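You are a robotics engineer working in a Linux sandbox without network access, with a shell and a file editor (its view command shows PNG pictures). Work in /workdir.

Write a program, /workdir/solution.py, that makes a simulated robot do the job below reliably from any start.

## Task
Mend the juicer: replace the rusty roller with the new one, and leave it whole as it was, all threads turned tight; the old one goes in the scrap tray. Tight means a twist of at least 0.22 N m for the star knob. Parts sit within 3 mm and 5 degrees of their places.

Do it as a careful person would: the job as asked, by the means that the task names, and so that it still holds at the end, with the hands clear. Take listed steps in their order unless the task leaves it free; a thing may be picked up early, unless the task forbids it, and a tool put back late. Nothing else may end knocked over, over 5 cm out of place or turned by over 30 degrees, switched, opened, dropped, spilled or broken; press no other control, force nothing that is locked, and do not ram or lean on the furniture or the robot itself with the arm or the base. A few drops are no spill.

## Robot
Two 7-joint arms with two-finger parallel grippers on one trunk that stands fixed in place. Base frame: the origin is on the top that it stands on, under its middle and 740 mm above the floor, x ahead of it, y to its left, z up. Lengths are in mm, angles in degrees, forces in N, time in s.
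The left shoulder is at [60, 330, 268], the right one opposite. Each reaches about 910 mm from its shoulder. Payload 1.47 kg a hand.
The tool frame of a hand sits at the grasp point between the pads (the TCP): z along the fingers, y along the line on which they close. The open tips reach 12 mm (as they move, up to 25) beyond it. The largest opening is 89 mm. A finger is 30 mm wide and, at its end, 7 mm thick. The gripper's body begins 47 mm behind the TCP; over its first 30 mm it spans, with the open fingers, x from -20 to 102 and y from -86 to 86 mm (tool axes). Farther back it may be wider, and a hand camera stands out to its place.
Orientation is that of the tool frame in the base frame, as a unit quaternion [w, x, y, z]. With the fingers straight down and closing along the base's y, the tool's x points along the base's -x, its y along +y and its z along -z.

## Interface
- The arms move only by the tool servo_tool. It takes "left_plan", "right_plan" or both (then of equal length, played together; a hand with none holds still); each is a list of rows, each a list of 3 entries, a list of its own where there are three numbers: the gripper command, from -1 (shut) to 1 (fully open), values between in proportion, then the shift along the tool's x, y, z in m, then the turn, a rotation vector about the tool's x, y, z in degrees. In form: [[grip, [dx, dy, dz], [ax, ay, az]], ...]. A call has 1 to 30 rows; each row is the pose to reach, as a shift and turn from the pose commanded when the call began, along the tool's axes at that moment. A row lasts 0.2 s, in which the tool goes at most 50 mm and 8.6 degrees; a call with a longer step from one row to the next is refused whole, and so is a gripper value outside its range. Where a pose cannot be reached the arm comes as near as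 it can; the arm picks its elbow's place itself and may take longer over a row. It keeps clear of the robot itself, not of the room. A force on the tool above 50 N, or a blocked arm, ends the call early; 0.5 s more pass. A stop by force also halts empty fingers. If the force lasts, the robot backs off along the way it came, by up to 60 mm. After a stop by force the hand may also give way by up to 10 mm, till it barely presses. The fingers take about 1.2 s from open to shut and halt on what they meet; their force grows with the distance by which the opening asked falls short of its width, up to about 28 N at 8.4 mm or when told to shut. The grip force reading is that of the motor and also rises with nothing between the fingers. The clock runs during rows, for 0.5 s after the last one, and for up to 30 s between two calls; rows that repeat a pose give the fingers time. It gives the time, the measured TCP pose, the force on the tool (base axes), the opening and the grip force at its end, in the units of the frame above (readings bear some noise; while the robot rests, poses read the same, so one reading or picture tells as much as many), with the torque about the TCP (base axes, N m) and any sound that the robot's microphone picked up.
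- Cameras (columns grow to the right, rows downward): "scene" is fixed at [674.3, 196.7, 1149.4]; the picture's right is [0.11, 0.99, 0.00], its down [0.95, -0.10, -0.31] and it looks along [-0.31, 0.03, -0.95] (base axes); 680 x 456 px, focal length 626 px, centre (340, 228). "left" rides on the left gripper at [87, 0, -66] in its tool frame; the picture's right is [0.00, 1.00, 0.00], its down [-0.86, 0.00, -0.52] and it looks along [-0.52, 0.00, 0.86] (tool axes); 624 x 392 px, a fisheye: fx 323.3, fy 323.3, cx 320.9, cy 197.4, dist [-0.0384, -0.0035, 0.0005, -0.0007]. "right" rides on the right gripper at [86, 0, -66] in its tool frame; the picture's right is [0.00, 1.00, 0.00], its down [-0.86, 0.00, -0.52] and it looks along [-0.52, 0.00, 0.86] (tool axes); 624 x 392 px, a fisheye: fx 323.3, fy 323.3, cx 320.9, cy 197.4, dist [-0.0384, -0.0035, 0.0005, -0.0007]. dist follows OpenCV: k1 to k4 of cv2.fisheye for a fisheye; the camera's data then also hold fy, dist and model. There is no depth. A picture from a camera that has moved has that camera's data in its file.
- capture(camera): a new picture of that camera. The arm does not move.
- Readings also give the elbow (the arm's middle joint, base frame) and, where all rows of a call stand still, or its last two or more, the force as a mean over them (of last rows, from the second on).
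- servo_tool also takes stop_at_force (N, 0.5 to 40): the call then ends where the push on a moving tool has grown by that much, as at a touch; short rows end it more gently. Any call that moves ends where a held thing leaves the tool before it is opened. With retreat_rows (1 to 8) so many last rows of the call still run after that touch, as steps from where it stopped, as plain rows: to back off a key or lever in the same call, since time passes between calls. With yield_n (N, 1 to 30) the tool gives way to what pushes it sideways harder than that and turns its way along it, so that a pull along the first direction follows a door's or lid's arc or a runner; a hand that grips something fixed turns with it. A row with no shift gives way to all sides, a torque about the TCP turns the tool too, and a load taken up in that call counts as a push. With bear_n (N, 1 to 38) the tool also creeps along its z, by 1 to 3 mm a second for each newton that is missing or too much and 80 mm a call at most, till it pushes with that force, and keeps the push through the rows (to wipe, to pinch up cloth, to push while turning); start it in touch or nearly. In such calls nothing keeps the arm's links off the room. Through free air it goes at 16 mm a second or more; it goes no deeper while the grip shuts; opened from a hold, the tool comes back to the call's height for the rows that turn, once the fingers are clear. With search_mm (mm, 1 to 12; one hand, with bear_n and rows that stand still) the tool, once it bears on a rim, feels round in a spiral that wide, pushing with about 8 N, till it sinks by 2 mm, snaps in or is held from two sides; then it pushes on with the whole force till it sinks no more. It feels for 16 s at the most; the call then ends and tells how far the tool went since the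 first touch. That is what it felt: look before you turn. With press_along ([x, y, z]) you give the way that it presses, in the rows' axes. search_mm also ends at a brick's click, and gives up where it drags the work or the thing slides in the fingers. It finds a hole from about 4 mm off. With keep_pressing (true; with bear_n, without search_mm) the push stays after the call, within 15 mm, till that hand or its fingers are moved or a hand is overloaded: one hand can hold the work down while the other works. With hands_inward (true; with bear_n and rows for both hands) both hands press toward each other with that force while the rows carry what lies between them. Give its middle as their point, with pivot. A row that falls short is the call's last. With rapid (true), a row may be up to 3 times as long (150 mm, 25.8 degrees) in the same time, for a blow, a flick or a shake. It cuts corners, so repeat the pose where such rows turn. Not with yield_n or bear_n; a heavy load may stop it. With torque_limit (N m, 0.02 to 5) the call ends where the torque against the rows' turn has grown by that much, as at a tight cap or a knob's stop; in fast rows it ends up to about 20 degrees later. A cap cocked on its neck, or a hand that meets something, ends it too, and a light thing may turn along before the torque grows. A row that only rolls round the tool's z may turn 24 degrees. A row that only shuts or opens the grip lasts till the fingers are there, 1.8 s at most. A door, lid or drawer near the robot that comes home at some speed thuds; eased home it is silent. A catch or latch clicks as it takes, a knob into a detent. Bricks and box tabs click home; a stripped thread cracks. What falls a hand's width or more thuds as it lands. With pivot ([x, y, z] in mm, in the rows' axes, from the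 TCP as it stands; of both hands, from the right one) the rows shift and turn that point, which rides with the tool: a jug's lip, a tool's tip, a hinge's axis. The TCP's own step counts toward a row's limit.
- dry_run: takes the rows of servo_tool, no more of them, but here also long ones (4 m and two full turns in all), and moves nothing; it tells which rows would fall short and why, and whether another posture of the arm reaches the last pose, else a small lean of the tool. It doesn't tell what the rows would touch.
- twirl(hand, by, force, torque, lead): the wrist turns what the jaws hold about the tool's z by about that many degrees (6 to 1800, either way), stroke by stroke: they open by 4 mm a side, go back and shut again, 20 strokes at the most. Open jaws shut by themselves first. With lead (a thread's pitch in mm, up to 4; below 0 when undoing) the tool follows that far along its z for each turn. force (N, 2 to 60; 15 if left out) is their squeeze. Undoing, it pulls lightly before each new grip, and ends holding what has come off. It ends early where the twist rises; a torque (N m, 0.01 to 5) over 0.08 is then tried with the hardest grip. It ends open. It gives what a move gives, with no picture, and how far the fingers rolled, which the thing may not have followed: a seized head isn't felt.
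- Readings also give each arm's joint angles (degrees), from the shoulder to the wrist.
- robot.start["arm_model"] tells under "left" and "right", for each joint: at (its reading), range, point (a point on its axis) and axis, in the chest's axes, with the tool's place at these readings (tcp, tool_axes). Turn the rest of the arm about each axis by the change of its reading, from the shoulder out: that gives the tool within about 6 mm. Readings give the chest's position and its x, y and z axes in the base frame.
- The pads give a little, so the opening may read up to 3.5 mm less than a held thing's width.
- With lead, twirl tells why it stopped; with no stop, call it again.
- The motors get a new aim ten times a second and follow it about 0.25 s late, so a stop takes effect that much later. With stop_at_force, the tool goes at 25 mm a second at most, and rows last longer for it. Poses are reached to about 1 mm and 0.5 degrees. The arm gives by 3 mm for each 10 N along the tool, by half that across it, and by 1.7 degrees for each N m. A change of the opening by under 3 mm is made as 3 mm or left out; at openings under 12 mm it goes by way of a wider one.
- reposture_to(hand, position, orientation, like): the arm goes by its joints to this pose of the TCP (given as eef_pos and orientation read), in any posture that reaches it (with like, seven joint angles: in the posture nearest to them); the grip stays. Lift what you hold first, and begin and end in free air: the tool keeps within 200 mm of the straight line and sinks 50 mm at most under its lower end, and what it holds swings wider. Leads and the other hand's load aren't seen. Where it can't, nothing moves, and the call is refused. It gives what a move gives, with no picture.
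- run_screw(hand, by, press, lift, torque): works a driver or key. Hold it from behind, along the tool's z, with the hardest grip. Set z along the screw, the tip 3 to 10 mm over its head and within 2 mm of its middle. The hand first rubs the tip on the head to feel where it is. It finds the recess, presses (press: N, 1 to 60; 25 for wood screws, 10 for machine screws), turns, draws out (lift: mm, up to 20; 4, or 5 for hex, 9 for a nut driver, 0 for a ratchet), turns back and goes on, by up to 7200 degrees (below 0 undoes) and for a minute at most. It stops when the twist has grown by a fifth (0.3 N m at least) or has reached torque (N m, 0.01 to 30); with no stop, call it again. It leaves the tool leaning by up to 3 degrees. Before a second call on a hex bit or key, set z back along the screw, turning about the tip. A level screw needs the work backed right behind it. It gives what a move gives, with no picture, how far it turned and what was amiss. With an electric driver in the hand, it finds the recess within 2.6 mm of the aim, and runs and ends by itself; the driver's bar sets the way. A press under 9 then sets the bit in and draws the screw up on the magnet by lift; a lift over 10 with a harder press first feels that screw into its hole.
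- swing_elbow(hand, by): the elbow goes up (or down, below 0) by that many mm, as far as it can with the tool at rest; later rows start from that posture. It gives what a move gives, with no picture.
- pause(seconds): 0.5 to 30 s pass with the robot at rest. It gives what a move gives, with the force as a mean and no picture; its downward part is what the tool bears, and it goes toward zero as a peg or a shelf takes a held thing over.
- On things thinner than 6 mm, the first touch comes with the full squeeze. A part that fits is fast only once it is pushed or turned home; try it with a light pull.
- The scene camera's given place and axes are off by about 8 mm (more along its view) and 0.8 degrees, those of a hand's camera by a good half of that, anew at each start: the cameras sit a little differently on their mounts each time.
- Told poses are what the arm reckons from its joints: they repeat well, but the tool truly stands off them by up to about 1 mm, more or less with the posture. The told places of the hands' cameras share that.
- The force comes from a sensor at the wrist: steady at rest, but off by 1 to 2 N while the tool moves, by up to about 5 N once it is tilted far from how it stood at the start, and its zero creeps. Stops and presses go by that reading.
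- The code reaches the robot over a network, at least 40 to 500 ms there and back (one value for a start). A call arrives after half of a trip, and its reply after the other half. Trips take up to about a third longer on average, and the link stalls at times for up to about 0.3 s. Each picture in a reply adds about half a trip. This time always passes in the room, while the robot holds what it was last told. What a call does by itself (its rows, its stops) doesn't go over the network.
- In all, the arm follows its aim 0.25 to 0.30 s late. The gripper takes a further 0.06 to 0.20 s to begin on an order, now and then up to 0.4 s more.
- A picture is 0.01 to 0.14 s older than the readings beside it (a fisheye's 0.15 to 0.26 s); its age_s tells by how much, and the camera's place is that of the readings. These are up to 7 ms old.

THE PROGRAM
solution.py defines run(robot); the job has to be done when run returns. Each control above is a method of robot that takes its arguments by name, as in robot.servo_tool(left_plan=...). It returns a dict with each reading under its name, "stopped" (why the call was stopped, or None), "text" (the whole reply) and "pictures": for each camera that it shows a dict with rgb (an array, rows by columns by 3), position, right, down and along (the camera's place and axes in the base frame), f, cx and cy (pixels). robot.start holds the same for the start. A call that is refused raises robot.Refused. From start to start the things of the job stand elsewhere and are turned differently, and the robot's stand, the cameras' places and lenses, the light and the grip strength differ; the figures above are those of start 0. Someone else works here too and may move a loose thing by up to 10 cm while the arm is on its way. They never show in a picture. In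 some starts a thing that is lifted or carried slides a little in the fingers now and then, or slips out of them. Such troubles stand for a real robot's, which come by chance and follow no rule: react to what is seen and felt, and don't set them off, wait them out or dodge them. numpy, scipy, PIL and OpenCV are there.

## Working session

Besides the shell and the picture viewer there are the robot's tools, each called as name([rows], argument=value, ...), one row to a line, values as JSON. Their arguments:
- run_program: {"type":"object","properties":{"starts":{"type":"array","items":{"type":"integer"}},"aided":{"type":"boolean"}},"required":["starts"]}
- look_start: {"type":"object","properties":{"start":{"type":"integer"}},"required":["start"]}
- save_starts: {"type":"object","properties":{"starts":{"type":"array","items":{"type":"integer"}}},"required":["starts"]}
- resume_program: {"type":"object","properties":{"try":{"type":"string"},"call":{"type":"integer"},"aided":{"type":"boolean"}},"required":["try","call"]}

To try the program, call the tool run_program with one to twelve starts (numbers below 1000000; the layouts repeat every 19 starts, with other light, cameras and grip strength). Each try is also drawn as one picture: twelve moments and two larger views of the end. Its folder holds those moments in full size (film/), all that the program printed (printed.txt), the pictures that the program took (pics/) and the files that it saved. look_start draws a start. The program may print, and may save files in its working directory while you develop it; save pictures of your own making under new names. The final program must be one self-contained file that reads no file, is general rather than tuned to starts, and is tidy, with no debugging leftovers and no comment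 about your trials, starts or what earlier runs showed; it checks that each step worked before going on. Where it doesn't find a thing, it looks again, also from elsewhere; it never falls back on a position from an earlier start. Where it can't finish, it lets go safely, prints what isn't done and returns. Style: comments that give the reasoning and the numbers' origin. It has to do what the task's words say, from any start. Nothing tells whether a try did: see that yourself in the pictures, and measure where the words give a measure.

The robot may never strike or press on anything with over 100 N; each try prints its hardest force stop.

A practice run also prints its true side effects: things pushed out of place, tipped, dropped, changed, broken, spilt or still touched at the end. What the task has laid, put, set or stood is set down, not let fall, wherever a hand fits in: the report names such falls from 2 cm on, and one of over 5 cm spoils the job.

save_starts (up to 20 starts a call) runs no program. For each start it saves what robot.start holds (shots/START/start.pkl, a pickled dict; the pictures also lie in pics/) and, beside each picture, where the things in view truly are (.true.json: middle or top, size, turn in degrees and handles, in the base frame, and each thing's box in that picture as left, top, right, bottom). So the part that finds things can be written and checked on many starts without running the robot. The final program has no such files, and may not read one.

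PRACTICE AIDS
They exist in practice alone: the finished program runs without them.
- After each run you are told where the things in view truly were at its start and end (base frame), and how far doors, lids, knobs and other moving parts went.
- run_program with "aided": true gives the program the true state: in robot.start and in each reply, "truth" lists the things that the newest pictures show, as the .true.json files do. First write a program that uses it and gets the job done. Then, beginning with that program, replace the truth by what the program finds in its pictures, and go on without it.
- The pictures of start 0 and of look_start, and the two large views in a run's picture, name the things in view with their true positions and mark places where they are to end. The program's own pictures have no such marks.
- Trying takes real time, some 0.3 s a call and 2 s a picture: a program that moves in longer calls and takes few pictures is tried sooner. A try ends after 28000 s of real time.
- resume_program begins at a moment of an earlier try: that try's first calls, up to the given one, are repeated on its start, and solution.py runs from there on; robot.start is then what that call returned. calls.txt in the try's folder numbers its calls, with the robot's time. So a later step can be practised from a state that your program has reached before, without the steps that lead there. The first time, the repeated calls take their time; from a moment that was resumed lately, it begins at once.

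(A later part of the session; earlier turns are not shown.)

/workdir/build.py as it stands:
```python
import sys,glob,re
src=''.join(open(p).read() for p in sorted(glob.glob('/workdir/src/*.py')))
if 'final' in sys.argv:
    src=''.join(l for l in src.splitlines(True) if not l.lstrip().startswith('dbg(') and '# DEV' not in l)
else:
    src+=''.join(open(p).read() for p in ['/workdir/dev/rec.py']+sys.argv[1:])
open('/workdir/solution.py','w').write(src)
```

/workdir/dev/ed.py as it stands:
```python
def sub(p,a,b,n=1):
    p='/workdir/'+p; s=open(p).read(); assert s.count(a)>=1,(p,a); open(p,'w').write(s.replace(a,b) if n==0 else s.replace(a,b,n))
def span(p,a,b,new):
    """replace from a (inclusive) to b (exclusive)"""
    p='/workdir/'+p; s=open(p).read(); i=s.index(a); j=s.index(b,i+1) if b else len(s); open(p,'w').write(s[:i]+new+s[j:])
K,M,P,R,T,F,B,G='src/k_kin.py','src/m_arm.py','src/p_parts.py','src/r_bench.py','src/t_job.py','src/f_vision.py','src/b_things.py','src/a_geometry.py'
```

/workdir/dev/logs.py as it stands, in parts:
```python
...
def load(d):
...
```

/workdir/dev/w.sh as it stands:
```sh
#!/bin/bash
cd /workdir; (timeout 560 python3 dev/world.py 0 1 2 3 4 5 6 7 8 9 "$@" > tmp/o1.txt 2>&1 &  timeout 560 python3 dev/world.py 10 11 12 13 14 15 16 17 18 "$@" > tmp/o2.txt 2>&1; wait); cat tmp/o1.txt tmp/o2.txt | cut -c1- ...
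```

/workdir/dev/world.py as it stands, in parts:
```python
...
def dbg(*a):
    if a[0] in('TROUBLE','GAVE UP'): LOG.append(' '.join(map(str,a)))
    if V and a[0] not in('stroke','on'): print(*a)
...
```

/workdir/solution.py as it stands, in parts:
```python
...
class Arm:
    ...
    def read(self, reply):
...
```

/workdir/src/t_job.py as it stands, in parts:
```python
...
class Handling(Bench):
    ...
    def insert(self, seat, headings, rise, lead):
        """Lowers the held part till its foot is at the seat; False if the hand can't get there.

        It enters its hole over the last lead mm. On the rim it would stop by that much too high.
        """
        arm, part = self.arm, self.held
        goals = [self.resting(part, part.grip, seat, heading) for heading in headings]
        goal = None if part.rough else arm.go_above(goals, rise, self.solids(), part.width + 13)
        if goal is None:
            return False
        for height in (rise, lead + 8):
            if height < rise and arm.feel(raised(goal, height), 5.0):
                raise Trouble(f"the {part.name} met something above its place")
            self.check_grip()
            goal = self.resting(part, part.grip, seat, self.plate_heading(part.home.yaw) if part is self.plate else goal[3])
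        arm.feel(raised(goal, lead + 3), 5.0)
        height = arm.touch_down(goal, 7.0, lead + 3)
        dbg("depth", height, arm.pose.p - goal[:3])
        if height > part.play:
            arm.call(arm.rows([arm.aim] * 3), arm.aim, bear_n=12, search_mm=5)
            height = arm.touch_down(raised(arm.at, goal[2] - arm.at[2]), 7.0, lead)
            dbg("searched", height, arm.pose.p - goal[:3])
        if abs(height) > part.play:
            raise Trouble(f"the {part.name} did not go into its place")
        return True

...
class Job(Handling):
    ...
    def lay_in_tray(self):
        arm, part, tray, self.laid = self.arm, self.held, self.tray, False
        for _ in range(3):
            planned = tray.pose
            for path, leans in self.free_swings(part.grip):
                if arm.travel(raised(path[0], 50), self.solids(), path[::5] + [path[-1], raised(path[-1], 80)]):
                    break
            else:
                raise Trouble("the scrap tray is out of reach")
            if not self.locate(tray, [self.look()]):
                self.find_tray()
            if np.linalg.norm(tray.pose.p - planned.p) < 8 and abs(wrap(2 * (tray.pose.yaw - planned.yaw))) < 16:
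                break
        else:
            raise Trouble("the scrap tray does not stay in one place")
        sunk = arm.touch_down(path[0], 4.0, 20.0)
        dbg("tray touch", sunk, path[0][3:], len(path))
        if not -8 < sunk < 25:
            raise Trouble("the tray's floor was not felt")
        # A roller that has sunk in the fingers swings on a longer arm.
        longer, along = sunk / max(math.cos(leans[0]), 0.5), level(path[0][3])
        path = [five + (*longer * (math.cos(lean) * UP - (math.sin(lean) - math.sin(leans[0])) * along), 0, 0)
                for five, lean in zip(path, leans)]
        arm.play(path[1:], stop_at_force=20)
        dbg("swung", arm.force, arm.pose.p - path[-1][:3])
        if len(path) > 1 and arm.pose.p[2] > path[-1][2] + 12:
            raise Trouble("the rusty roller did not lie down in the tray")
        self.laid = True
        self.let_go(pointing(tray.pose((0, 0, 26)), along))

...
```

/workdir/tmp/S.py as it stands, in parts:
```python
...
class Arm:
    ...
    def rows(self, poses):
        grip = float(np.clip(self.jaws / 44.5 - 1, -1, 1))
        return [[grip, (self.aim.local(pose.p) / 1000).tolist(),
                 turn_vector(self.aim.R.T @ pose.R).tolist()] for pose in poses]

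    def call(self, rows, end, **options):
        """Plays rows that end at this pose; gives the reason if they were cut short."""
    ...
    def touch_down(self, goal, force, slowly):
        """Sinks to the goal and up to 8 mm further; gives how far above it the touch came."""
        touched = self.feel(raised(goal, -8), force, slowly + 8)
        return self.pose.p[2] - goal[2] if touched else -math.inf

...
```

```bash
cd /workdir; awk '/STEP putting the rusty/,/STEP fitting/' runs/032_start300/trace.txt | grep -v "swing_elbow\|reposture" | cut -c1-210 | head -80
```

```text
STEP putting the rusty roller in the scrap tray
  #213  t=479.7 find_tray/look_down_on/travel/move l n=15  p=[462.3 416.4 230.6] h=-25.8 ti=0.1 F=[ 0.2 -0.2 -0.1] T=[0.01 0.02 0.02] op=26.4 gf=0.1 q=[ -8 -11  -4 128  -1  63 -37]
  #214 capture {'camera': 'left'} scrap/find_tray/look_down_on/look
  #216  t=484.3 find_tray/look_down_on/travel/move l n=14  p=[454.7 448.4 230.6] h=54.4 ti=0.1 F=[ 0.19 -0.1   0.22] T=[0.   0.01 0.01] op=26.4 gf=0.0 q=[-16 -11   0 128   0  62  38]
  #217 capture {'camera': 'left'} scrap/find_tray/look_down_on/look
locate scrap tray 2 4 [0.57, 0.57, 0.27, 0.22] (array([-257.86,   16.05,    0.  ]), array([0., 0., 1.]), 179.9) 5.7 
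  #219  t=488.7 reach_for/go_above/travel/move l n=11  p=[212.2 247.6 194.1] h=15.1 ti=-10.2 F=[-0.2 -0.2  0.4] T=[ 0.03 -0.04  0.01] op=57.2 gf=0.1 q=[  6 -59  12 163  15  84  24]
  #222 capture {'camera': 'left'} scrap/reach_for/descend/look
locate rusty roller 1 1 [0.83] (array([ 23.82, -13.94,  82.  ]), array([0., 0., 1.]), -30.0) 0.5 err [ 0.1  0.2 -0. ] rusty  tilt 0
  #223  t=493.9 scrap/reach_for/descend/feel l n=10 {'stop_at_force': 5.0} p=[212.3 247.9 154.6] h=15.1 ti=-10.2 F=[ 0.35 -0.47  0.18] T=[0.07 0.02 0.  ] op=57.2 gf=0.0 q=[ 18 -56   2 170   8  75  32]
  #224 capture {'camera': 'left'} scrap/reach_for/descend/look
locate rusty roller 1 1 [0.78] (array([ 24.53, -13.95,  82.  ]), array([0., 0., 1.]), -30.0) 0.7 err [-0.4 -0.3 -0. ] rusty  tilt 0
  #225  t=497.5 scrap/reach_for/descend/feel l n=11 {'stop_at_force': 5.0} p=[211.7 247.2 114.8] h=15.1 ti=-10.2 F=[-0.01 -0.46  0.1 ] T=[ 0.05 -0.02  0.  ] op=57.2 gf=0.1 q=[ 19 -52   3 175   9  66  31]
  #226  t=499.7 scrap/pick_up/grip l n=1  p=[211.8 247.1 114.8] h=15.1 ti=-10.1 F=[-0.11 -0.5   0.26] T=[ 0.06 -0.03  0.01] op=43.6 gf=27.6 q=[ 19 -52   3 175   9  66  31]
grip rusty roller [ 7.57  0.   31.97] [-0.18  0.   -0.98]
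   held err [ 0.49 -0.32 -0.09] tilt 0 slant 10.1
  #227  t=504.6 scrap/pick_up/lift/feel l n=20 {'stop_at_force': 18.0} p=[211.9 247.1 214.6] h=15.1 ti=-10.2 F=[ 0.  -0.3 -4.4] T=[ 0.03 -0.02 -0.01] op=43.6 gf=27.7 q=[ 18 -58   2 160   7  86  33]
  #228  t=507.2 scrap/pick_up/lift/feel l n=9 {'stop_at_force': 18.0} p=[211.2 247.  249.6] h=15.1 ti=-10.2 F=[ 0.1  -0.23 -4.75] T=[0.03 0.03 0.  ] op=43.6 gf=27.7 q=[ 18 -57   2 155   7  91  33]
  #232  t=515.2 scrap/lay_in_tray/travel/move l n=20  p=[434.7 427.7 295. ] h=45.0 ti=29.8 F=[-0.3  0.1 -4.7] T=[-0.1   0.07  0.02] op=43.6 gf=27.4 q=[ 22 -39 -22 145 -43  57  66]
  #233  t=518.5 scrap/lay_in_tray/travel/move l n=12  p=[434.5 426.9 130.2] h=44.9 ti=29.8 F=[ 0.   0.3 -4.7] T=[-0.14  0.1   0.03] op=43.6 gf=27.6 q=[ 14 -19 -27 158 -65  25  88]
  #234 capture {'camera': 'left'} scrap/lay_in_tray/look
locate scrap tray 1 1 [0.7] (array([-259.23,   20.24,    0.  ]), array([0., 0., 1.]), -179.9) 4.4 
  #235  t=524.0 scrap/lay_in_tray/touch_down/feel l n=20 {'stop_at_force': 4.0} p=[434.9 427.4  73.7] h=44.9 ti=30.4 F=[-0.3  -0.77 -1.51] T=[-0.04 -0.04 -0.01] op=43.6 gf=27.3 q=[ 10  -4 -27 156 -86  16 110]
tray touch -inf [45.02 30.  ] 17
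TROUBLE the tray's floor was not felt ['scrap', 'lay_in_tray']
  #236  t=529.0 recover/feel l n=20 {'stop_at_force': 25.0} p=[434.7 426.9 173.2] h=45.0 ti=30.1 F=[ 0.2 -0.1 -4.4] T=[-0.09  0.14  0.04] op=43.6 gf=27.5 q=[ 17 -27 -27 157 -57  35  80]
  #237  t=531.7 recover/feel l n=9 {'stop_at_force': 25.0} p=[434.7 426.7 207.6] h=45.0 ti=30.1 F=[ 0.    0.32 -4.53] T=[-0.14  0.12  0.02] op=43.6 gf=27.2 q=[ 18 -32 -25 155 -52  41  74]
  #241  t=538.2 find_tray/look_down_on/travel/move l n=12  p=[455.6 416.3 229.9] h=-11.6 ti=6.0 F=[ 0.   0.  -4.4] T=[-0.01  0.06  0.01] op=43.6 gf=27.5 q=[ 19 -19 -30 135  -9  56 -17]
  #245  t=543.0 find_tray/look_down_on/travel/move l n=4  p=[460.6 413.8 229.8] h=-26.0 ti=-0.1 F=[ 0.  -0.3 -4.9] T=[0.05 0.04 0.02] op=43.6 gf=27.1 q=[-10 -11  -2 129   0  63 -37]
  #246 capture {'camera': 'left'} scrap/find_tray/look_down_on/look
  #248  t=547.7 find_tray/look_down_on/travel/move l n=14  p=[452.8 444.5 230.1] h=54.1 ti=-0.3 F=[-0.1  0.  -4.6] T=[-0.04  0.    0.02] op=43.6 gf=27.2 q=[-18 -11   2 129   1  63  37]
  #249 capture {'camera': 'left'} scrap/find_tray/look_down_on/look
locate scrap tray 2 4 [0.63, 0.62, 0.29, 0.07] (array([-258.39,   16.19,    0.  ]), array([0., 0., 1.]), -179.9) 4.1 
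  #253  t=555.2 scrap/lay_in_tray/travel/move l n=12  p=[434.4 427.2 130.1] h=45.2 ti=29.7 F=[ 0.3  0.  -4.6] T=[-0.1   0.14  0.05] op=43.6 gf=27.5 q=[ -2 -17 -12 159 -59  21  84]
  #255 capture {'camera': 'left'} scrap/lay_in_tray/look
locate scrap tray 1 2 [0.7, 0.0] (array([-259.25,   20.07,    0.  ]), array([0., 0., 1.]), -179.9) 4.0 
  #256  t=562.1 scrap/lay_in_tray/touch_down/feel l n=20 {'stop_at_force': 4.0} p=[435.4 427.   73.7] h=45.1 ti=30.4 F=[-0.15  0.12 -2.26] T=[0.06 0.03 0.08] op=43.6 gf=27.3 q=[  8  -4 -24 155 -86  16 110]
tray touch -inf [45.16 30.  ] 17
TROUBLE the tray's floor was not felt ['scrap', 'lay_in_tray']
  #257  t=567.1 recover/feel l n=20 {'stop_at_force': 25.0} p=[434.9 427.8 172.9] h=45.2 ti=30.0 F=[ 0.1  0.3 -4.7] T=[-0.13  0.13  0.02] op=43.6 gf=27.0 q=[ 13 -26 -23 157 -55  33  78]
  #258  t=569.7 recover/feel l n=9 {'stop_at_force': 25.0} p=[435.  427.5 207.4] h=45.2 ti=30.0 F=[ 0.14  0.15 -4.15] T=[-0.13  0.16  0.04] op=43.6 gf=27.4 q=[ 14 -31 -22 155 -49  40  73]
  #261  t=576.5 insert/go_above/travel/move l n=20  p=[276.7 267.2 254.4] h=-14.3 ti=10.8 F=[ 0.3  0.  -4.6] T=[0.   0.11 0.02] op=43.6 gf=28.0 q=[ 34 -67 -12 160 -14  76  16]
  #262  t=581.4 insert/go_above/travel/move l n=20  p=[ 98.9  86.8 223.3] h=-80.7 ti=-10.0 F=[ 0.  -0.1 -4.5] T=[0.02 0.01 0.02] op=43.6 gf=27.2 q=[ 72 -37   8 148   4  78  -4]
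  #263  t=582.7 insert/go_above/travel/move l n=2  p=[ 99.   87.2 218.7] h=-80.5 ti=-10.0 F=[ 0.   0.1 -4.7] T=[0.   0.01 0.02] op=43.6 gf=27.6 q=[ 72 -37   8 149   4  78  -4]
  #265  t=585.1 insert/go_above/travel/move l n=6  p=[ 98.8  86.8 147.3] h=-81.0 ti=-10.0 F=[ 0.1  0.  -4.5] T=[0.   0.02 0.02] op=43.6 gf=27.9 q=[ 72 -32  10 158   5  64  -4]
  #267 capture {'camera': 'left'} stand_in_block/insert/check_grip/look
in hand rusty roller [ 0.    0.   -6.14] 0.74 | [0.37 0.01 1.11] [ 0.1  -4.77  0.  ] 0.98
   held err [-0.04  0.58  1.04] tilt 5 slant 14.9
  #268  t=588.5 put_down/stand_in_block/insert/feel l n=7 {'stop_at_force': 5.0} p=[ 98.9  86.6 127.8] h=-81.1 ti=-14.6 F=[ 0.07 -0.27 -4.38] T=[0.02 0.02 0.02] op=43.6 gf=27.6 q=[ 71 -24  10 156   4  63  -4]
  #269 capture {'camera': 'left'} stand_in_block/insert/check_grip/look
in hand rusty roller [ 0.    0.   -0.39] 0.88 | [-0.26 -0.1  -0.81] [ 0.04  0.1  -0.03] 0.97
   held err [-0.62  0.    1.1 ] tilt 0 slant 14.9
  #270  t=590.5 put_down/stand_in_block/insert/feel l n=3 {'stop_at_force': 5.0} p=[ 99.   86.5 123.1] h=-81.0 ti=-15.1 F=[ 0.03 -0.09 -4.62] T=[-0.02  0.03  0.02] op=43.6 gf=27.4 q=[ 71 -23  10 156   4  62  -4
  #271  t=593.9 stand_in_block/insert/touch_down/feel l n=16 {'stop_at_force': 7.0} p=[98.9 86.8 99.4] h=-81.0 ti=-15.1 F=[ 0.1  0.1 -2.7] T=[-0.02  0.02  0.03] op=43.6 gf=26.9 q=[ 70 -20  11 158   4  57  -4] S
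depth 2.502956740329765 [0.05 0.51 2.5 ]
  #272  t=595.5 put_down/stand_in_block/let_go/grip l n=1  p=[98.9 86.1 99.8] h=-81.2 ti=-15.1 F=[ 0.13  0.19 -0.09] T=[-0.03  0.02  0.02] op=57.2 gf=0.0 q=[ 70 -20  11 158   4  57  -4]
  #273  t=600.0 stand_in_block/let_go/lift/feel l n=18 {'stop_at_force': 18.0} p=[ 99.3  86.8 179.1] h=-81.0 ti=-15.1 F=[-0.11  0.13  0.2 ] T=[-0.02 -0.01  0.01] op=57.2 gf=0.1 q=[ 70 -29  10 150   4  74  -5]
  #275  t=603.8 find_tray/look_down_on/travel/move l n=13  p=[350.5 313.3 228.5] h=-42.9 ti=-4.5 F=[-0.2 -0.2  0.3] T=[ 0.02 -0.03  0.  ] op=57.2 gf=0.1 q=[ 40 -38 -29 145 -20  75 -20]
  #279  t=609.2 find_tray/look_down_on/travel/move l n=6  p=[461.1 414.1 229.8] h=-26.2 ti=-0.2 F=[ 0.1 -0.3  0.2] T=[0.02 0.02 0.01] op=57.2 gf=0.0 q=[  4 -12 -14 128  -3  63 -35]
  #281 capture {'camera': 'left'} scrap/find_tray/look_down_on/look
  #283  t=615.2 find_tray/look_down_on/travel/move l n=14  p=[452.7 444.6 229.8] h=54.2 ti=0.0 F=[ 0.6 -0.2  0.4] T=[0.01 0.08 0.01] op=57.2 gf=0.0 q=[-22 -12   5 129   1  63  37]
  #284 capture {'camera': 'left'} scrap/find_tray/look_down_on/look
locate scrap tray 2 4 [0.55, 0.55, 0.28, 0.24] (array([-257.94,   16.07,    0.  ]), array([0., 0., 1.]), -179.9) 4.2 
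  #286  t=620.9 reach_for/go_above/travel/move l n=17  p=[140.1 127.7 229.8] h=-65.0 ti=-0.0 F=[0.1 0.  0.3] T=[-0.02  0.02  0.02] op=72.0 gf=0.0 q=[ 36 -61  24 157  21  82 -20]
  #290  t=626.0 reach_for/go_above/travel/move l n=6  p=[ 98.6  84.7 177.7] h=-80.9 ti=0.0 F=[ 0.2 -0.1  0.6] T=[-0.01  0.03  0.02] op=72.0 gf=0.1 q=[ 68 -45  13 162  10  63  -8]
  #293 capture {'camera': 'left'} scrap/reach_for/descend/look
locate rusty roller 1 4 [0.8, 0.52, 0.15, 0.13] (array([218.82,  18.2 ,  65.  ]), array([0., 0., 1.]), 134.7) 2.4 err [ 0.2  1.4 -1. ] rusty  tilt 0
  #294  t=631.3 scrap/reach_for/descend/feel l n=10 {'stop_at_force': 5.0} p=[ 99.3  87.7 137.6] h=-80.8 ti=0.0 F=[-0.31 -0.25  0.35] T=[ 0.02 -0.05  0.01] op=72.0 gf=0.0 q=[ 78 -41   3 167   2  54  -2]
  #295 capture {'camera': 'left'} scrap/reach_for/descend/look
locate rusty roller 1 4 [0.59, 0.48, 0.22, 0.19] (array([219.34,  18.51,  65.  ]), array([0., 0., 1.]), 134.7) 0.6 err [ 0.   0.8 -1. ] rusty  tilt 0
  #296  t=634.9 scrap/reach_for/descend/feel l n=10 {'stop_at_force': 5.0} p=[99.3 86.9 97.9] h=-80.8 ti=0.0 F=[-0.04 -0.32  0.3 ] T=[ 0.02 -0.01  0.02] op=72.0 gf=0.1 q=[ 78 -34   4 171   3  44  -2]
  #297  t=637.1 scrap/pick_up/grip l n=1  p=[99.3 86.6 98. ] h=-80.8 ti=0.0 F=[ 0.02 -0.42  0.65] T=[-0.05  0.04  0.05] op=43.6 gf=27.4 q=[ 78 -34   4 171   3  44  -2]
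grip rusty roller [-0.21  0.   33.  ] [ 0.  0. -1.]
   held err [ 0.75  0.48 -1.  ] tilt 0 slant -0.0
  #298  t=640.0 scrap/pick_up/lift/feel l n=10 {'stop_at_force': 18.0} p=[ 98.7  86.9 138.2] h=-80.8 ti=0.0 F=[ 0.14 -0.01 -4.53] T=[-0.03  0.03  0.01] op=43.6 gf=28.1 q=[ 78 -41   4 167   3  54  -2]
  #302  t=648.0 scrap/lay_in_tray/travel/move l n=20  p=[220.6 210.3 294.9] h=-36.4 ti=10.4 F=[ 0.1 -0.4 -4.8] T=[0.06 0.05 0.02] op=43.6 gf=27.5 q=[ 73 -74 -17 154 -22  90  28]
  #303  t=652.9 scrap/lay_in_tray/travel/move l n=20  p=[420.5 412.8 294.7] h=37.0 ti=27.7 F=[ 0.1  0.1 -4.7] T=[-0.08  0.09  0.04] op=43.6 gf=27.5 q=[ 45 -53 -37 145 -54  70  68]
  #304  t=654.1 scrap/lay_in_tray/travel/move l n=2  p=[422.8 414.9 294.2] h=37.7 ti=28.2 F=[ 0.1  0.3 -4.3] T=[-0.13  0.12  0.02] op=43.6 gf=27.3 q=[ 45 -52 -37 145 -55  70  69]
  #307  t=659.2 scrap/lay_in_tray/travel/move l n=12  p=[442.2 435.6 137.9] h=45.3 ti=30.0 F=[ 0.   0.1 -4.7] T=[-0.09  0.09  0.04] op=43.6 gf=27.2 q=[ 23 -20 -37 156 -67  29  88]
  #308 capture {'camera': 'left'} scrap/lay_in_tray/look
```

```bash
cd /workdir; sed -n 415,450p runs/032_start305/trace.txt | grep -v "swing_elbow\|reposture" | cut -c1-200; echo; sed -n 428,462p runs/032_start317/trace.txt | grep -v "swing_elbow\|reposture" | cut -c1-200
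```

```text
  #406 capture {'camera': 'left'} refit_plate/insert/check_grip/look
in hand cheek plate [ 0.    0.   -0.06] 0.56 | [ 0.57  0.6  -1.67] [0.12 0.19 0.17] 0.91
   held err [ 0.42 -0.52  0.53] tilt 0 slant -0.1
  #407  t=730.5 refit_plate/insert/feel l n=5 {'stop_at_force': 5.0} p=[244.6 248.5 202.9] h=45.3 ti=-0.1 F=[ 0.64  0.64 -4.82] T=[-0.12  0.13  0.01] op=13.9 gf=27.5 q=[ 25 -60  -1 164  -1  75  70]
  #408 capture {'camera': 'left'} refit_plate/insert/check_grip/look
in hand cheek plate [0.   0.   0.03] 0.9 | [0.15 0.01 0.07] [-0.03 -0.07  0.02] 0.9
   held err [ 0.73 -0.29  0.06] tilt 0 slant -0.1
  #409  t=732.3 refit_plate/insert/feel l n=4 {'stop_at_force': 5.0} p=[244.3 248.5 197.7] h=45.3 ti=-0.1 F=[ 0.2   0.68 -4.42] T=[-0.15  0.    0.01] op=13.9 gf=28.0 q=[ 25 -60  -1 165  -1  74  70]
  #410  t=735.2 refit_plate/insert/touch_down/feel l n=15 {'stop_at_force': 7.0} p=[244.8 248.7 177.9] h=45.3 ti=0.0 F=[-0.3  0.9 -2.7] T=[-0.04  0.1  -0.04] op=13.9 gf=28.1 q=[ 25 -59  -1 168  -1  71
depth 4.092322085731638 [0.06 0.25 4.09]
  #411  t=748.9 refit_plate/insert l n=3 {'bear_n': 12, 'search_mm': 5} p=[244.  250.1 177.4] h=44.8 ti=0.5 F=[-1.1   0.36  3.72] T=[-0.18  0.04  0.02] op=13.9 gf=27.2 q=[ 24 -61   0 169   0  70  69] 
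  #412  t=750.2 refit_plate/insert/touch_down/feel l n=7 {'stop_at_force': 7.0} p=[244.4 249.6 177.2] h=44.9 ti=0.5 F=[ 0.5  0.3 -3.2] T=[-0.07 -0.06  0.05] op=13.9 gf=27.5 q=[ 24 -59   0 168   0  70 
searched 3.392322085731621 [-0.34  1.15  3.39]
TROUBLE the cheek plate did not go into its place ['refit_plate', 'insert']
  #413  t=754.9 recover/feel l n=20 {'stop_at_force': 25.0} p=[244.5 250.4 269.6] h=44.9 ti=0.7 F=[ 0.4  1.1 -4.6] T=[-0.16  0.07  0.  ] op=13.9 gf=28.6 q=[ 23 -58   1 153   0  86  68]
  #414  t=755.8 recover/feel l n=1 {'stop_at_force': 25.0} p=[244.6 250.4 270.1] h=44.9 ti=0.7 F=[ 0.31  0.82 -4.22] T=[-0.12  0.06  0.  ] op=13.9 gf=28.5 q=[ 23 -58   1 153   0  86  68]
  #416  t=758.0 insert/go_above/travel/move l n=7  p=[244.4 249.4 218.3] h=44.9 ti=0.3 F=[ 0.3  0.7 -4.3] T=[-0.12  0.05  0.02] op=13.9 gf=27.7 q=[ 23 -59   0 162   0  78  68]
  #418 capture {'camera': 'left'} refit_plate/insert/check_grip/look
in hand cheek plate [ 0.    0.   -5.37] 0.5 | [-0.23 -0.39 -3.05] [-0.56  0.49 -0.05] 0.92
   held err [0.41 0.1  0.41] tilt 1 slant -0.6
  #419  t=760.2 refit_plate/insert/feel l n=5 {'stop_at_force': 5.0} p=[244.3 249.  206.3] h=44.9 ti=0.5 F=[ 0.67  0.34 -4.51] T=[-0.08  0.09  0.01] op=13.9 gf=28.4 q=[ 23 -59   1 164   0  76  69]
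  #420 capture {'camera': 'left'} refit_plate/insert/check_grip/look
in hand cheek plate [ 0.    0.   -0.19] 0.89 | [ 0.35  0.13 -0.14] [-0.17 -0.21  0.  ] 0.92
   held err [ 1.34 -0.67  0.24] tilt 0 slant -0.6
  #421  t=761.8 refit_plate/insert/feel l n=3 {'stop_at_force': 5.0} p=[244.5 249.1 201.3] h=44.9 ti=0.5 F=[ 0.27  0.82 -4.62] T=[-0.14  0.01  0.  ] op=13.9 gf=27.5 q=[ 23 -59   1 164   0  75  69]
  #422  t=765.0 refit_plate/insert/touch_down/feel l n=15 {'stop_at_force': 7.0} p=[244.6 249.2 177.5] h=44.9 ti=0.5 F=[ 0.2  0.4 -2.7] T=[-0.07  0.14  0.  ] op=13.9 gf=27.7 q=[ 23 -59   1 168   0  71
depth 0.38805644526783567 [0.33 0.12 0.39]
  #423  t=766.5 refit_plate/let_go/grip l n=1  p=[244.7 249.2 177.5] h=44.9 ti=0.5 F=[ 0.27  0.73 -0.8 ] T=[-0.11  0.05  0.01] op=25.5 gf=0.1 q=[ 23 -59   1 168   0  71  68]
  #424  t=769.8 refit_plate/let_go/lift/feel l n=13 {'stop_at_force': 18.0} p=[244.1 249.2 232.1] h=44.9 ti=0.5 F=[ 0.51  0.68 -0.52] T=[-0.08  0.12  0.  ] op=25.5 gf=0.1 q=[ 23 -60   1 160   1  80  6
  #425 capture {'camera': 'left'} refit_plate/confirm/look
locate cheek plate 1 1 [0.85] (array([ -0.27,  -0.13, 123.  ]), array([0., 0., 1.]), -0.1) 0.8 err [-0.3 -0.8 -0. ] green  tilt 0
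STEP tightening the first star knob
  #427  t=773.5 reach_for/go_above/travel/move l n=13  p=[450.5 269.7  85.4] h=-8.8 ti=0.0 F=[0.5 0.8 0. ] T=[-0.13  0.09  0.01] op=47.6 gf=0.1 q=[ 33   0 -24 143   0  37   0]

  #384  t=898.4 insert/go_above/travel/move l n=6  p=[254.3 193.1 205. ] h=-35.1 ti=-7.3 F=[-0.6 -0.2  0. ] T=[ 0.01 -0.08 -0.02] op=33.5 gf=27.8 q=[ 52 -42 -15 154  -9  75  10]
  #387 capture {'camera': 'left'} put_on/insert/check_grip/look
in hand star knob [0.  0.  0.2] 0.67 | [-1.21  0.18 -1.25] [-0.    1.63  0.02] 0.89
   held err [-2.27 -0.13  3.76] tilt 2 slant 5.5
  #388  t=903.3 screw_on/put_on/insert/feel l n=5 {'stop_at_force': 5.0} p=[255.  193.  190.1] h=-35.1 ti=-5.5 F=[-0.53 -0.44  0.28] T=[ 0.04 -0.09 -0.03] op=33.5 gf=27.8 q=[ 38 -42  -3 158  -2  70   
  #389 capture {'camera': 'left'} put_on/insert/check_grip/look
in hand star knob [ 0.   0.  -0.4] 0.95 | [-1.27  0.17 -1.72] [ 0.04 -0.22 -0.08] 0.98
   held err [-1.8  -0.26  3.69] tilt 0 slant 5.5
  #390  t=905.7 screw_on/put_on/insert/feel l n=3 {'stop_at_force': 5.0} p=[254.4 193.2 185.7] h=-35.1 ti=-5.5 F=[-0.49 -0.35 -0.03] T=[ 0.03 -0.09 -0.02] op=33.5 gf=28.0 q=[ 38 -42  -3 158  -2  69   
  #391  t=907.5 put_on/insert/touch_down/feel l n=9 {'stop_at_force': 7.0} p=[256.8 191.7 181.3] h=-35.1 ti=-5.1 F=[ 2.7 -1.8  0.1] T=[ 0.01 -0.12 -0.03] op=33.5 gf=28.2 q=[ 38 -41  -3 159  -2  68   2
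depth 4.703608402810971 [ 2.02 -1.34  4.7 ]
  #392  t=911.8 screw_on/put_on/insert l n=3 {'bear_n': 12, 'search_mm': 5} p=[256.9 191.7 181.2] h=-34.8 ti=-5.4 F=[ 2.11 -0.72  8.39] T=[-0.02 -0.09  0.02] op=33.5 gf=27.6 q=[ 38 -41  -3 158  -2  68
  #393  t=913.4 put_on/insert/touch_down/feel l n=8 {'stop_at_force': 7.0} p=[256.9 191.7 181.2] h=-34.8 ti=-5.4 F=[-0.5 -0.3  0.9] T=[ 0.02 -0.08  0.01] op=33.5 gf=28.0 q=[ 38 -41  -2 158  -2  68   2
searched 4.6036084028109485 [ 2.12 -1.34  4.6 ]
TROUBLE the star knob did not go into its place ['<lambda>', 'screw_on', 'put_on', 'insert']
  #394  t=918.5 recover/feel l n=20 {'stop_at_force': 25.0} p=[257.1 191.7 269.8] h=-34.8 ti=-5.5 F=[-0.66 -0.07  0.12] T=[ 0.01 -0.06 -0.02] op=33.5 gf=28.0 q=[ 37 -43  -2 145  -1  84   1]
  #396  t=921.3 insert/go_above/travel/move l n=7  p=[254.8 193.2 206.7] h=-35.4 ti=-5.5 F=[-0.6 -0.1  0.3] T=[ 0.02 -0.09 -0.02] op=33.5 gf=28.0 q=[ 37 -43  -2 155  -1  73   1]
  #398 capture {'camera': 'left'} put_on/insert/check_grip/look
in hand star knob [ 0.   0.  -0.5] 0.95 | [-0.39 -0.06 -0.99] [-0.03  0.31 -0.05] 0.95
   held err [-1.63 -0.23  2.77] tilt 0 slant 5.5
  #399  t=924.8 screw_on/put_on/insert/feel l n=6 {'stop_at_force': 5.0} p=[254.7 193.2 190.7] h=-35.0 ti=-5.5 F=[-0.5  -0.22  0.21] T=[ 0.04 -0.06 -0.02] op=33.5 gf=28.3 q=[ 37 -42  -1 157  -1  70   
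  #400 capture {'camera': 'left'} put_on/insert/check_grip/look
in hand star knob [0.   0.   0.03] 0.95 | [-0.52 -0.01 -0.61] [-0.01  0.39 -0.04] 0.96
   held err [-1.53 -0.09  2.8 ] tilt 0 slant 5.5
  #401  t=927.4 screw_on/put_on/insert/feel l n=4 {'stop_at_force': 5.0} p=[254.4 193.1 185.8] h=-35.0 ti=-5.6 F=[-0.46 -0.44  0.13] T=[ 0.05 -0.04 -0.01] op=33.5 gf=27.8 q=[ 37 -42  -1 158  -1  69   
  #402  t=929.2 put_on/insert/touch_down/feel l n=9 {'stop_at_force': 7.0} p=[256.6 191.9 181.6] h=-35.0 ti=-5.1 F=[ 2.3 -2.  -0.1] T=[ 0.04 -0.15 -0.03] op=33.5 gf=27.9 q=[ 37 -41  -1 159  -1  68   1
depth 4.538931524901301 [ 1.82 -1.14  4.54]
  #403  t=934.2 screw_on/put_on/insert l n=3 {'bear_n': 12, 'search_mm': 5} p=[257.  191.7 181.4] h=-34.8 ti=-6.2 F=[-0.35 -1.52  8.72] T=[ 0.01 -0.16  0.02] op=33.5 gf=27.9 q=[ 36 -40  -1 158  -1  68
  #404  t=935.7 put_on/insert/touch_down/feel l n=7 {'stop_at_force': 7.0} p=[257.  191.7 181.4] h=-35.0 ti=-6.2 F=[-1.   0.2  0.7] T=[-0.01 -0.13  0.  ] op=33.5 gf=27.6 q=[ 36 -40  -1 158  -1  68   1
searched 4.338931524901312 [ 2.22 -1.34  4.34]
  #405  t=937.3 screw_on/put_on/let_go/grip l n=1  p=[257.  191.7 181.3] h=-35.0 ti=-6.2 F=[-0.88 -0.04  0.39] T=[ 0.01 -0.13 -0.02] op=46.8 gf=0.1 q=[ 36 -40  -1 158  -1  68   1]
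  #406  t=940.9 put_on/let_go/lift/feel l n=13 {'stop_at_force': 18.0} p=[257.6 191.5 236.2] h=-35.0 ti=-6.2 F=[-0.92 -0.2   0.43] T=[ 0.01 -0.15 -0.02] op=46.8 gf=0.1 q=[ 36 -42  -1 150  -1  78   1]
  #408  t=943.1 reach_for/go_above/travel/move l n=4  p=[251.6 196.  221.5] h=-34.9 ti=-0.2 F=[-0.4 -0.1  0.6] T=[ 0.03 -0.06  0.  ] op=46.8 gf=0.1 q=[ 36 -50  -1 157  -1  73   1]
  #410 capture {'camera': 'left'} screw_on/reach_for/descend/look
```

```bash
cd /workdir; cat > tmp/s11.py <<'E'
import pickle,glob,sys
for d in sorted(glob.glob('runs/03*_start*')):
    try: f=open(d+'/log.pkl','rb')
    except: continue
    while True:
        try: name,k,rep,tag=pickle.load(f)
        except Exception: break
        if 'search_mm' in k:
            print(d[5:],repr(rep['stopped'])[:230], [l[:200] for l in rep['text'].split('\n') if 'search' in l.lower() or 'felt' in l.lower()][:1])
E
python3 tmp/s11.py | cut -c1-420
```

```text
030_start242 None []
030_start43 'stopped in row 3 (right hand): it sank and bears again, or is held from two sides; the commanded pose is now the measured one' []
032_start304 'stopped in row 3 (left hand): it sank and bears again, or is held from two sides; the commanded pose is now the measured one' []
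032_start305 'stopped in row 3 (left hand): it sank and bears again, or is held from two sides; the commanded pose is now the measured one' []
032_start317 'stopped in row 3 (left hand): it sank and bears again, or is held from two sides; the commanded pose is now the measured one' []
032_start317 'stopped in row 3 (left hand): it sank and bears again, or is held from two sides; the commanded pose is now the measured one' []
```

```bash
cd /workdir; cat > tmp/p1.py <<'E'
import sys; sys.path.insert(0,'dev')
from ed import *
sub(T,'''        if height > part.play:
            arm.call(arm.rows([arm.aim] * 3), arm.aim, bear_n=12, search_mm=5)
''','''        # The hand's give and a slide in the fingers explain 2.4 mm; higher up, it may be sitting on a chamfer.
        if height > 2.4:
            arm.call(arm.rows([arm.aim] * 3), arm.aim, bear_n=12, search_mm=5)
''')
sub(T,'''        sunk = arm.touch_down(path[0], 4.0, 20.0)
        dbg("tray touch", sunk, path[0][3:], len(path))
''','''        hanging = arm.force[2]
        sunk = arm.touch_down(path[0], 4.0, 20.0)
        dbg("tray touch", sunk, path[0][3:], len(path), arm.force[2] - hanging)
        # A roller that leans far pivots under less than 4 N; then the touch shows only in a lighter load.
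        if sunk < -8 and arm.force[2] > hanging + 1.5:
            sunk = 0.0
''')
E
python3 tmp/p1.py; python3 build.py; dev/w.sh | awk '$4!="ok" || NF>10'; echo done
```

```text
done
```

```bash
cd /workdir; grep -n "height > 2.4\|hanging" src/t_job.py; cat tmp/o1.txt tmp/o2.txt | cut -c1-120; ls runs | tail -3
```

```text
254:        if height > 2.4:
511:        hanging = arm.force[2]
513:        dbg("tray touch", sunk, path[0][3:], len(path), arm.force[2] - hanging)
515:        if sunk < -8 and arm.force[2] > hanging + 1.5:
0 0 DONE ok t=826 cpu=14 rep=56,3.1,56 q5=41 q6=22 worst=3.9  
1 1 DONE ok t=850 cpu=30 rep=60,1.7,31 q5=36 q6=25 worst=4.0  
2 2 DONE ok t=771 cpu=14 rep=35,2.9,32 q5=29 q6=26 worst=3.8  
3 3 DONE ok t=805 cpu=13 rep=56,1.7,31 q5=34 q6=23 worst=3.3  
4 4 DONE ok t=792 cpu=13 rep=53,1.9,32 q5=37 q6=24 worst=3.9  
5 5 DONE ok t=803 cpu=13 rep=56,2.0,33 q5=61 q6=24 worst=2.4  
6 6 DONE ok t=772 cpu=13 rep=43,1.7,30 q5=39 q6=22 worst=3.8  
7 7 DONE ok t=836 cpu=43 rep=65,2.4,65 q5=119 q6=19 worst=4.0  
8 8 DONE ok t=833 cpu=20 rep=56,2.2,35 q5=94 q6=24 worst=3.8  
9 9 DONE ok t=817 cpu=21 rep=51,2.4,32 q5=52 q6=24 worst=3.8  
10 10 DONE ok t=789 cpu=14 rep=53,2.0,30 q5=32 q6=23 worst=3.8  
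11 11 DONE ok t=806 cpu=14 rep=56,1.6,32 q5=38 q6=23 worst=3.7  
12 12 DONE ok t=765 cpu=14 rep=38,1.9,31 q5=29 q6=26 worst=4.0  
13 13 DONE ok t=767 cpu=13 rep=37,1.7,33 q5=32 q6=27 worst=3.9  
14 14 DONE ok t=790 cpu=13 rep=51,2.3,31 q5=35 q6=23 worst=4.0  
15 15 DONE ok t=805 cpu=18 rep=51,1.7,32 q5=35 q6=22 worst=4.0  
16 16 DONE ok t=788 cpu=13 rep=53,1.6,30 q5=35 q6=25 worst=4.0  
17 17 DONE ok t=812 cpu=26 rep=46,2.0,31 q5=63 q6=26 worst=3.7  
18 18 DONE ok t=813 cpu=16 rep=49,2.0,33 q5=35 q6=22 worst=4.0  
032_start314
032_start315
032_start317
```

```bash
cd /workdir; python3 build.py final; cp solution.py tmp/final.py; python3 build.py; wc -l tmp/final.py; python3 -m pyflakes tmp/final.py 2>&1 | head; awk 'length>120{print FILENAME": "FNR": "length": "$0}' tmp/final.py | cut -c1-190; python3 - <<'E'
import ast,re,collections
s=open('/workdir/tmp/final.py').read(); t=ast.parse(s)
words=collections.Counter(re.findall(r'[A-Za-z_]\w*',s))
for n in ast.walk(t):
    if isinstance(n,(ast.FunctionDef,ast.ClassDef)) and words[n.name]<2: print('unused def',n.name)
    if isinstance(n,ast.Name) and isinstance(n.ctx,ast.Store) and words[n.id]<2: print('unused var',n.id,n.lineno)
    if isinstance(n,ast.Attribute) and isinstance(n.ctx,ast.Store) and words[n.attr]<2: print('unused attr',n.attr,n.lineno)
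for f in ast.walk(t):
    if isinstance(f,ast.FunctionDef):
        loads={n.id for n in ast.walk(f) if isinstance(n,ast.Name) and isinstance(n.ctx,ast.Load)}
        for n in ast.walk(f):
            if isinstance(n,ast.Name) and isinstance(n.ctx,ast.Store) and n.id not in loads and n.id!='_': print('unused local',f.name,n.id)
        for a in f.args.args:
            if a.arg not in loads and a.arg!='self': print('unused arg',f.name,a.arg)
E
```

```text
2179 tmp/final.py
python3.13: No module named pyflakes
tmp/final.py: 872: 123:             if index <= airy and (index in (0, airy) or index > halts[-1] + 2 and abs(linkage.swing(joints) - swing) > 65):
tmp/final.py: 1535: 122:             if view.holds(pixel)[0] and view.cast(pixel, self.solids())[1][0] > np.linalg.norm(point - view.camera.p) - 9:
tmp/final.py: 1614: 123:             if not (self.reach_for(part) or self.reach_for(part, rough=True) or self.fetch(part) and self.reach_for(part)):
tmp/final.py: 1701: 123:             things += [solid for spot in itertools.islice(self.free_spots(self.plate), 1) for solid in placed(PLATE, spot)]
tmp/final.py: 1790: 124:             goal = self.resting(part, part.grip, seat, self.plate_heading(part.home.yaw) if part is self.plate else goal[3])
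tmp/final.py: 1832: 122:             if arm.trace(arm.joints, path, obstacles)[0] is not None and arm.gaps(path, obstacles, load=[]).min() > least:
tmp/final.py: 2007: 123:         for skew, side, way, held in itertools.product((0, 15, -15, 30, -30), (0, 180), (1, -1), (grip, grip * HALF_TURN)):
unused def run
unused def __call__
unused def __mul__
unused attr squeeze 744
unused local edges b
unused local search score
unused local search score
unused arg guesses tumbled
unused arg rough_grasps arm
unused arg rough_grasps arm
```

```bash
cd /workdir; sed -n 274,305p src/t_job.py; grep -n "squeeze\|\.torque" src/*.py
```

```text
    def put_down(self):
        if not (isinstance(self.held, Roller) and self.stand_in_block()):
            self.park()

    def recover(self, trouble):
        """Gets the hand back into free air, and notes a part that has fallen."""
        arm, part = self.arm, self.held
        if isinstance(trouble, Lost) and part:
            part.lose(arm.pose.p)
            self.held, arm.load = None, []
            arm.grip(part.width + 13)
        elif isinstance(trouble, Stuck) and trouble.part.pose:
            trouble.part.lose(trouble.part.pose.p)
        elif not part and arm.jaws < arm.opening - 3:
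            arm.grip(arm.opening + 12)
        obstacles = self.solids()
        least = min(arm.gaps([arm.at], obstacles, load=[])[0] - 3, 5)
        for by in (135, 80, 40):
            path = blend([arm.at, raised(arm.at, min(by, max(20, 270 - arm.at[2])))], 10.0, 8.0)
            if arm.trace(arm.joints, path, obstacles)[0] is not None and arm.gaps(path, obstacles, load=[]).min() > least:
                arm.feel(path[-1], 25.0)
                break
        arm.unwind(obstacles)
        if self.main is self.idle:
            if self.held:
                self.put_down()
            self.hand_over(self.juicer.p)


def slant(grip):
    """By how much a held part hangs toward the camera's side of the fingers."""
    x, _, z = -grip.R[:, 2]
src/m_arm.py:113:        self.joints, self.torque = reading("joint angles"), reading("wrist_torque")
src/m_arm.py:115:        self.opening, self.squeeze = float(reading("opening")), float(reading("grasp_force"))
src/t_job.py:415:            dbg("on", angle, gap, snug, arm.force, arm.torque)
```

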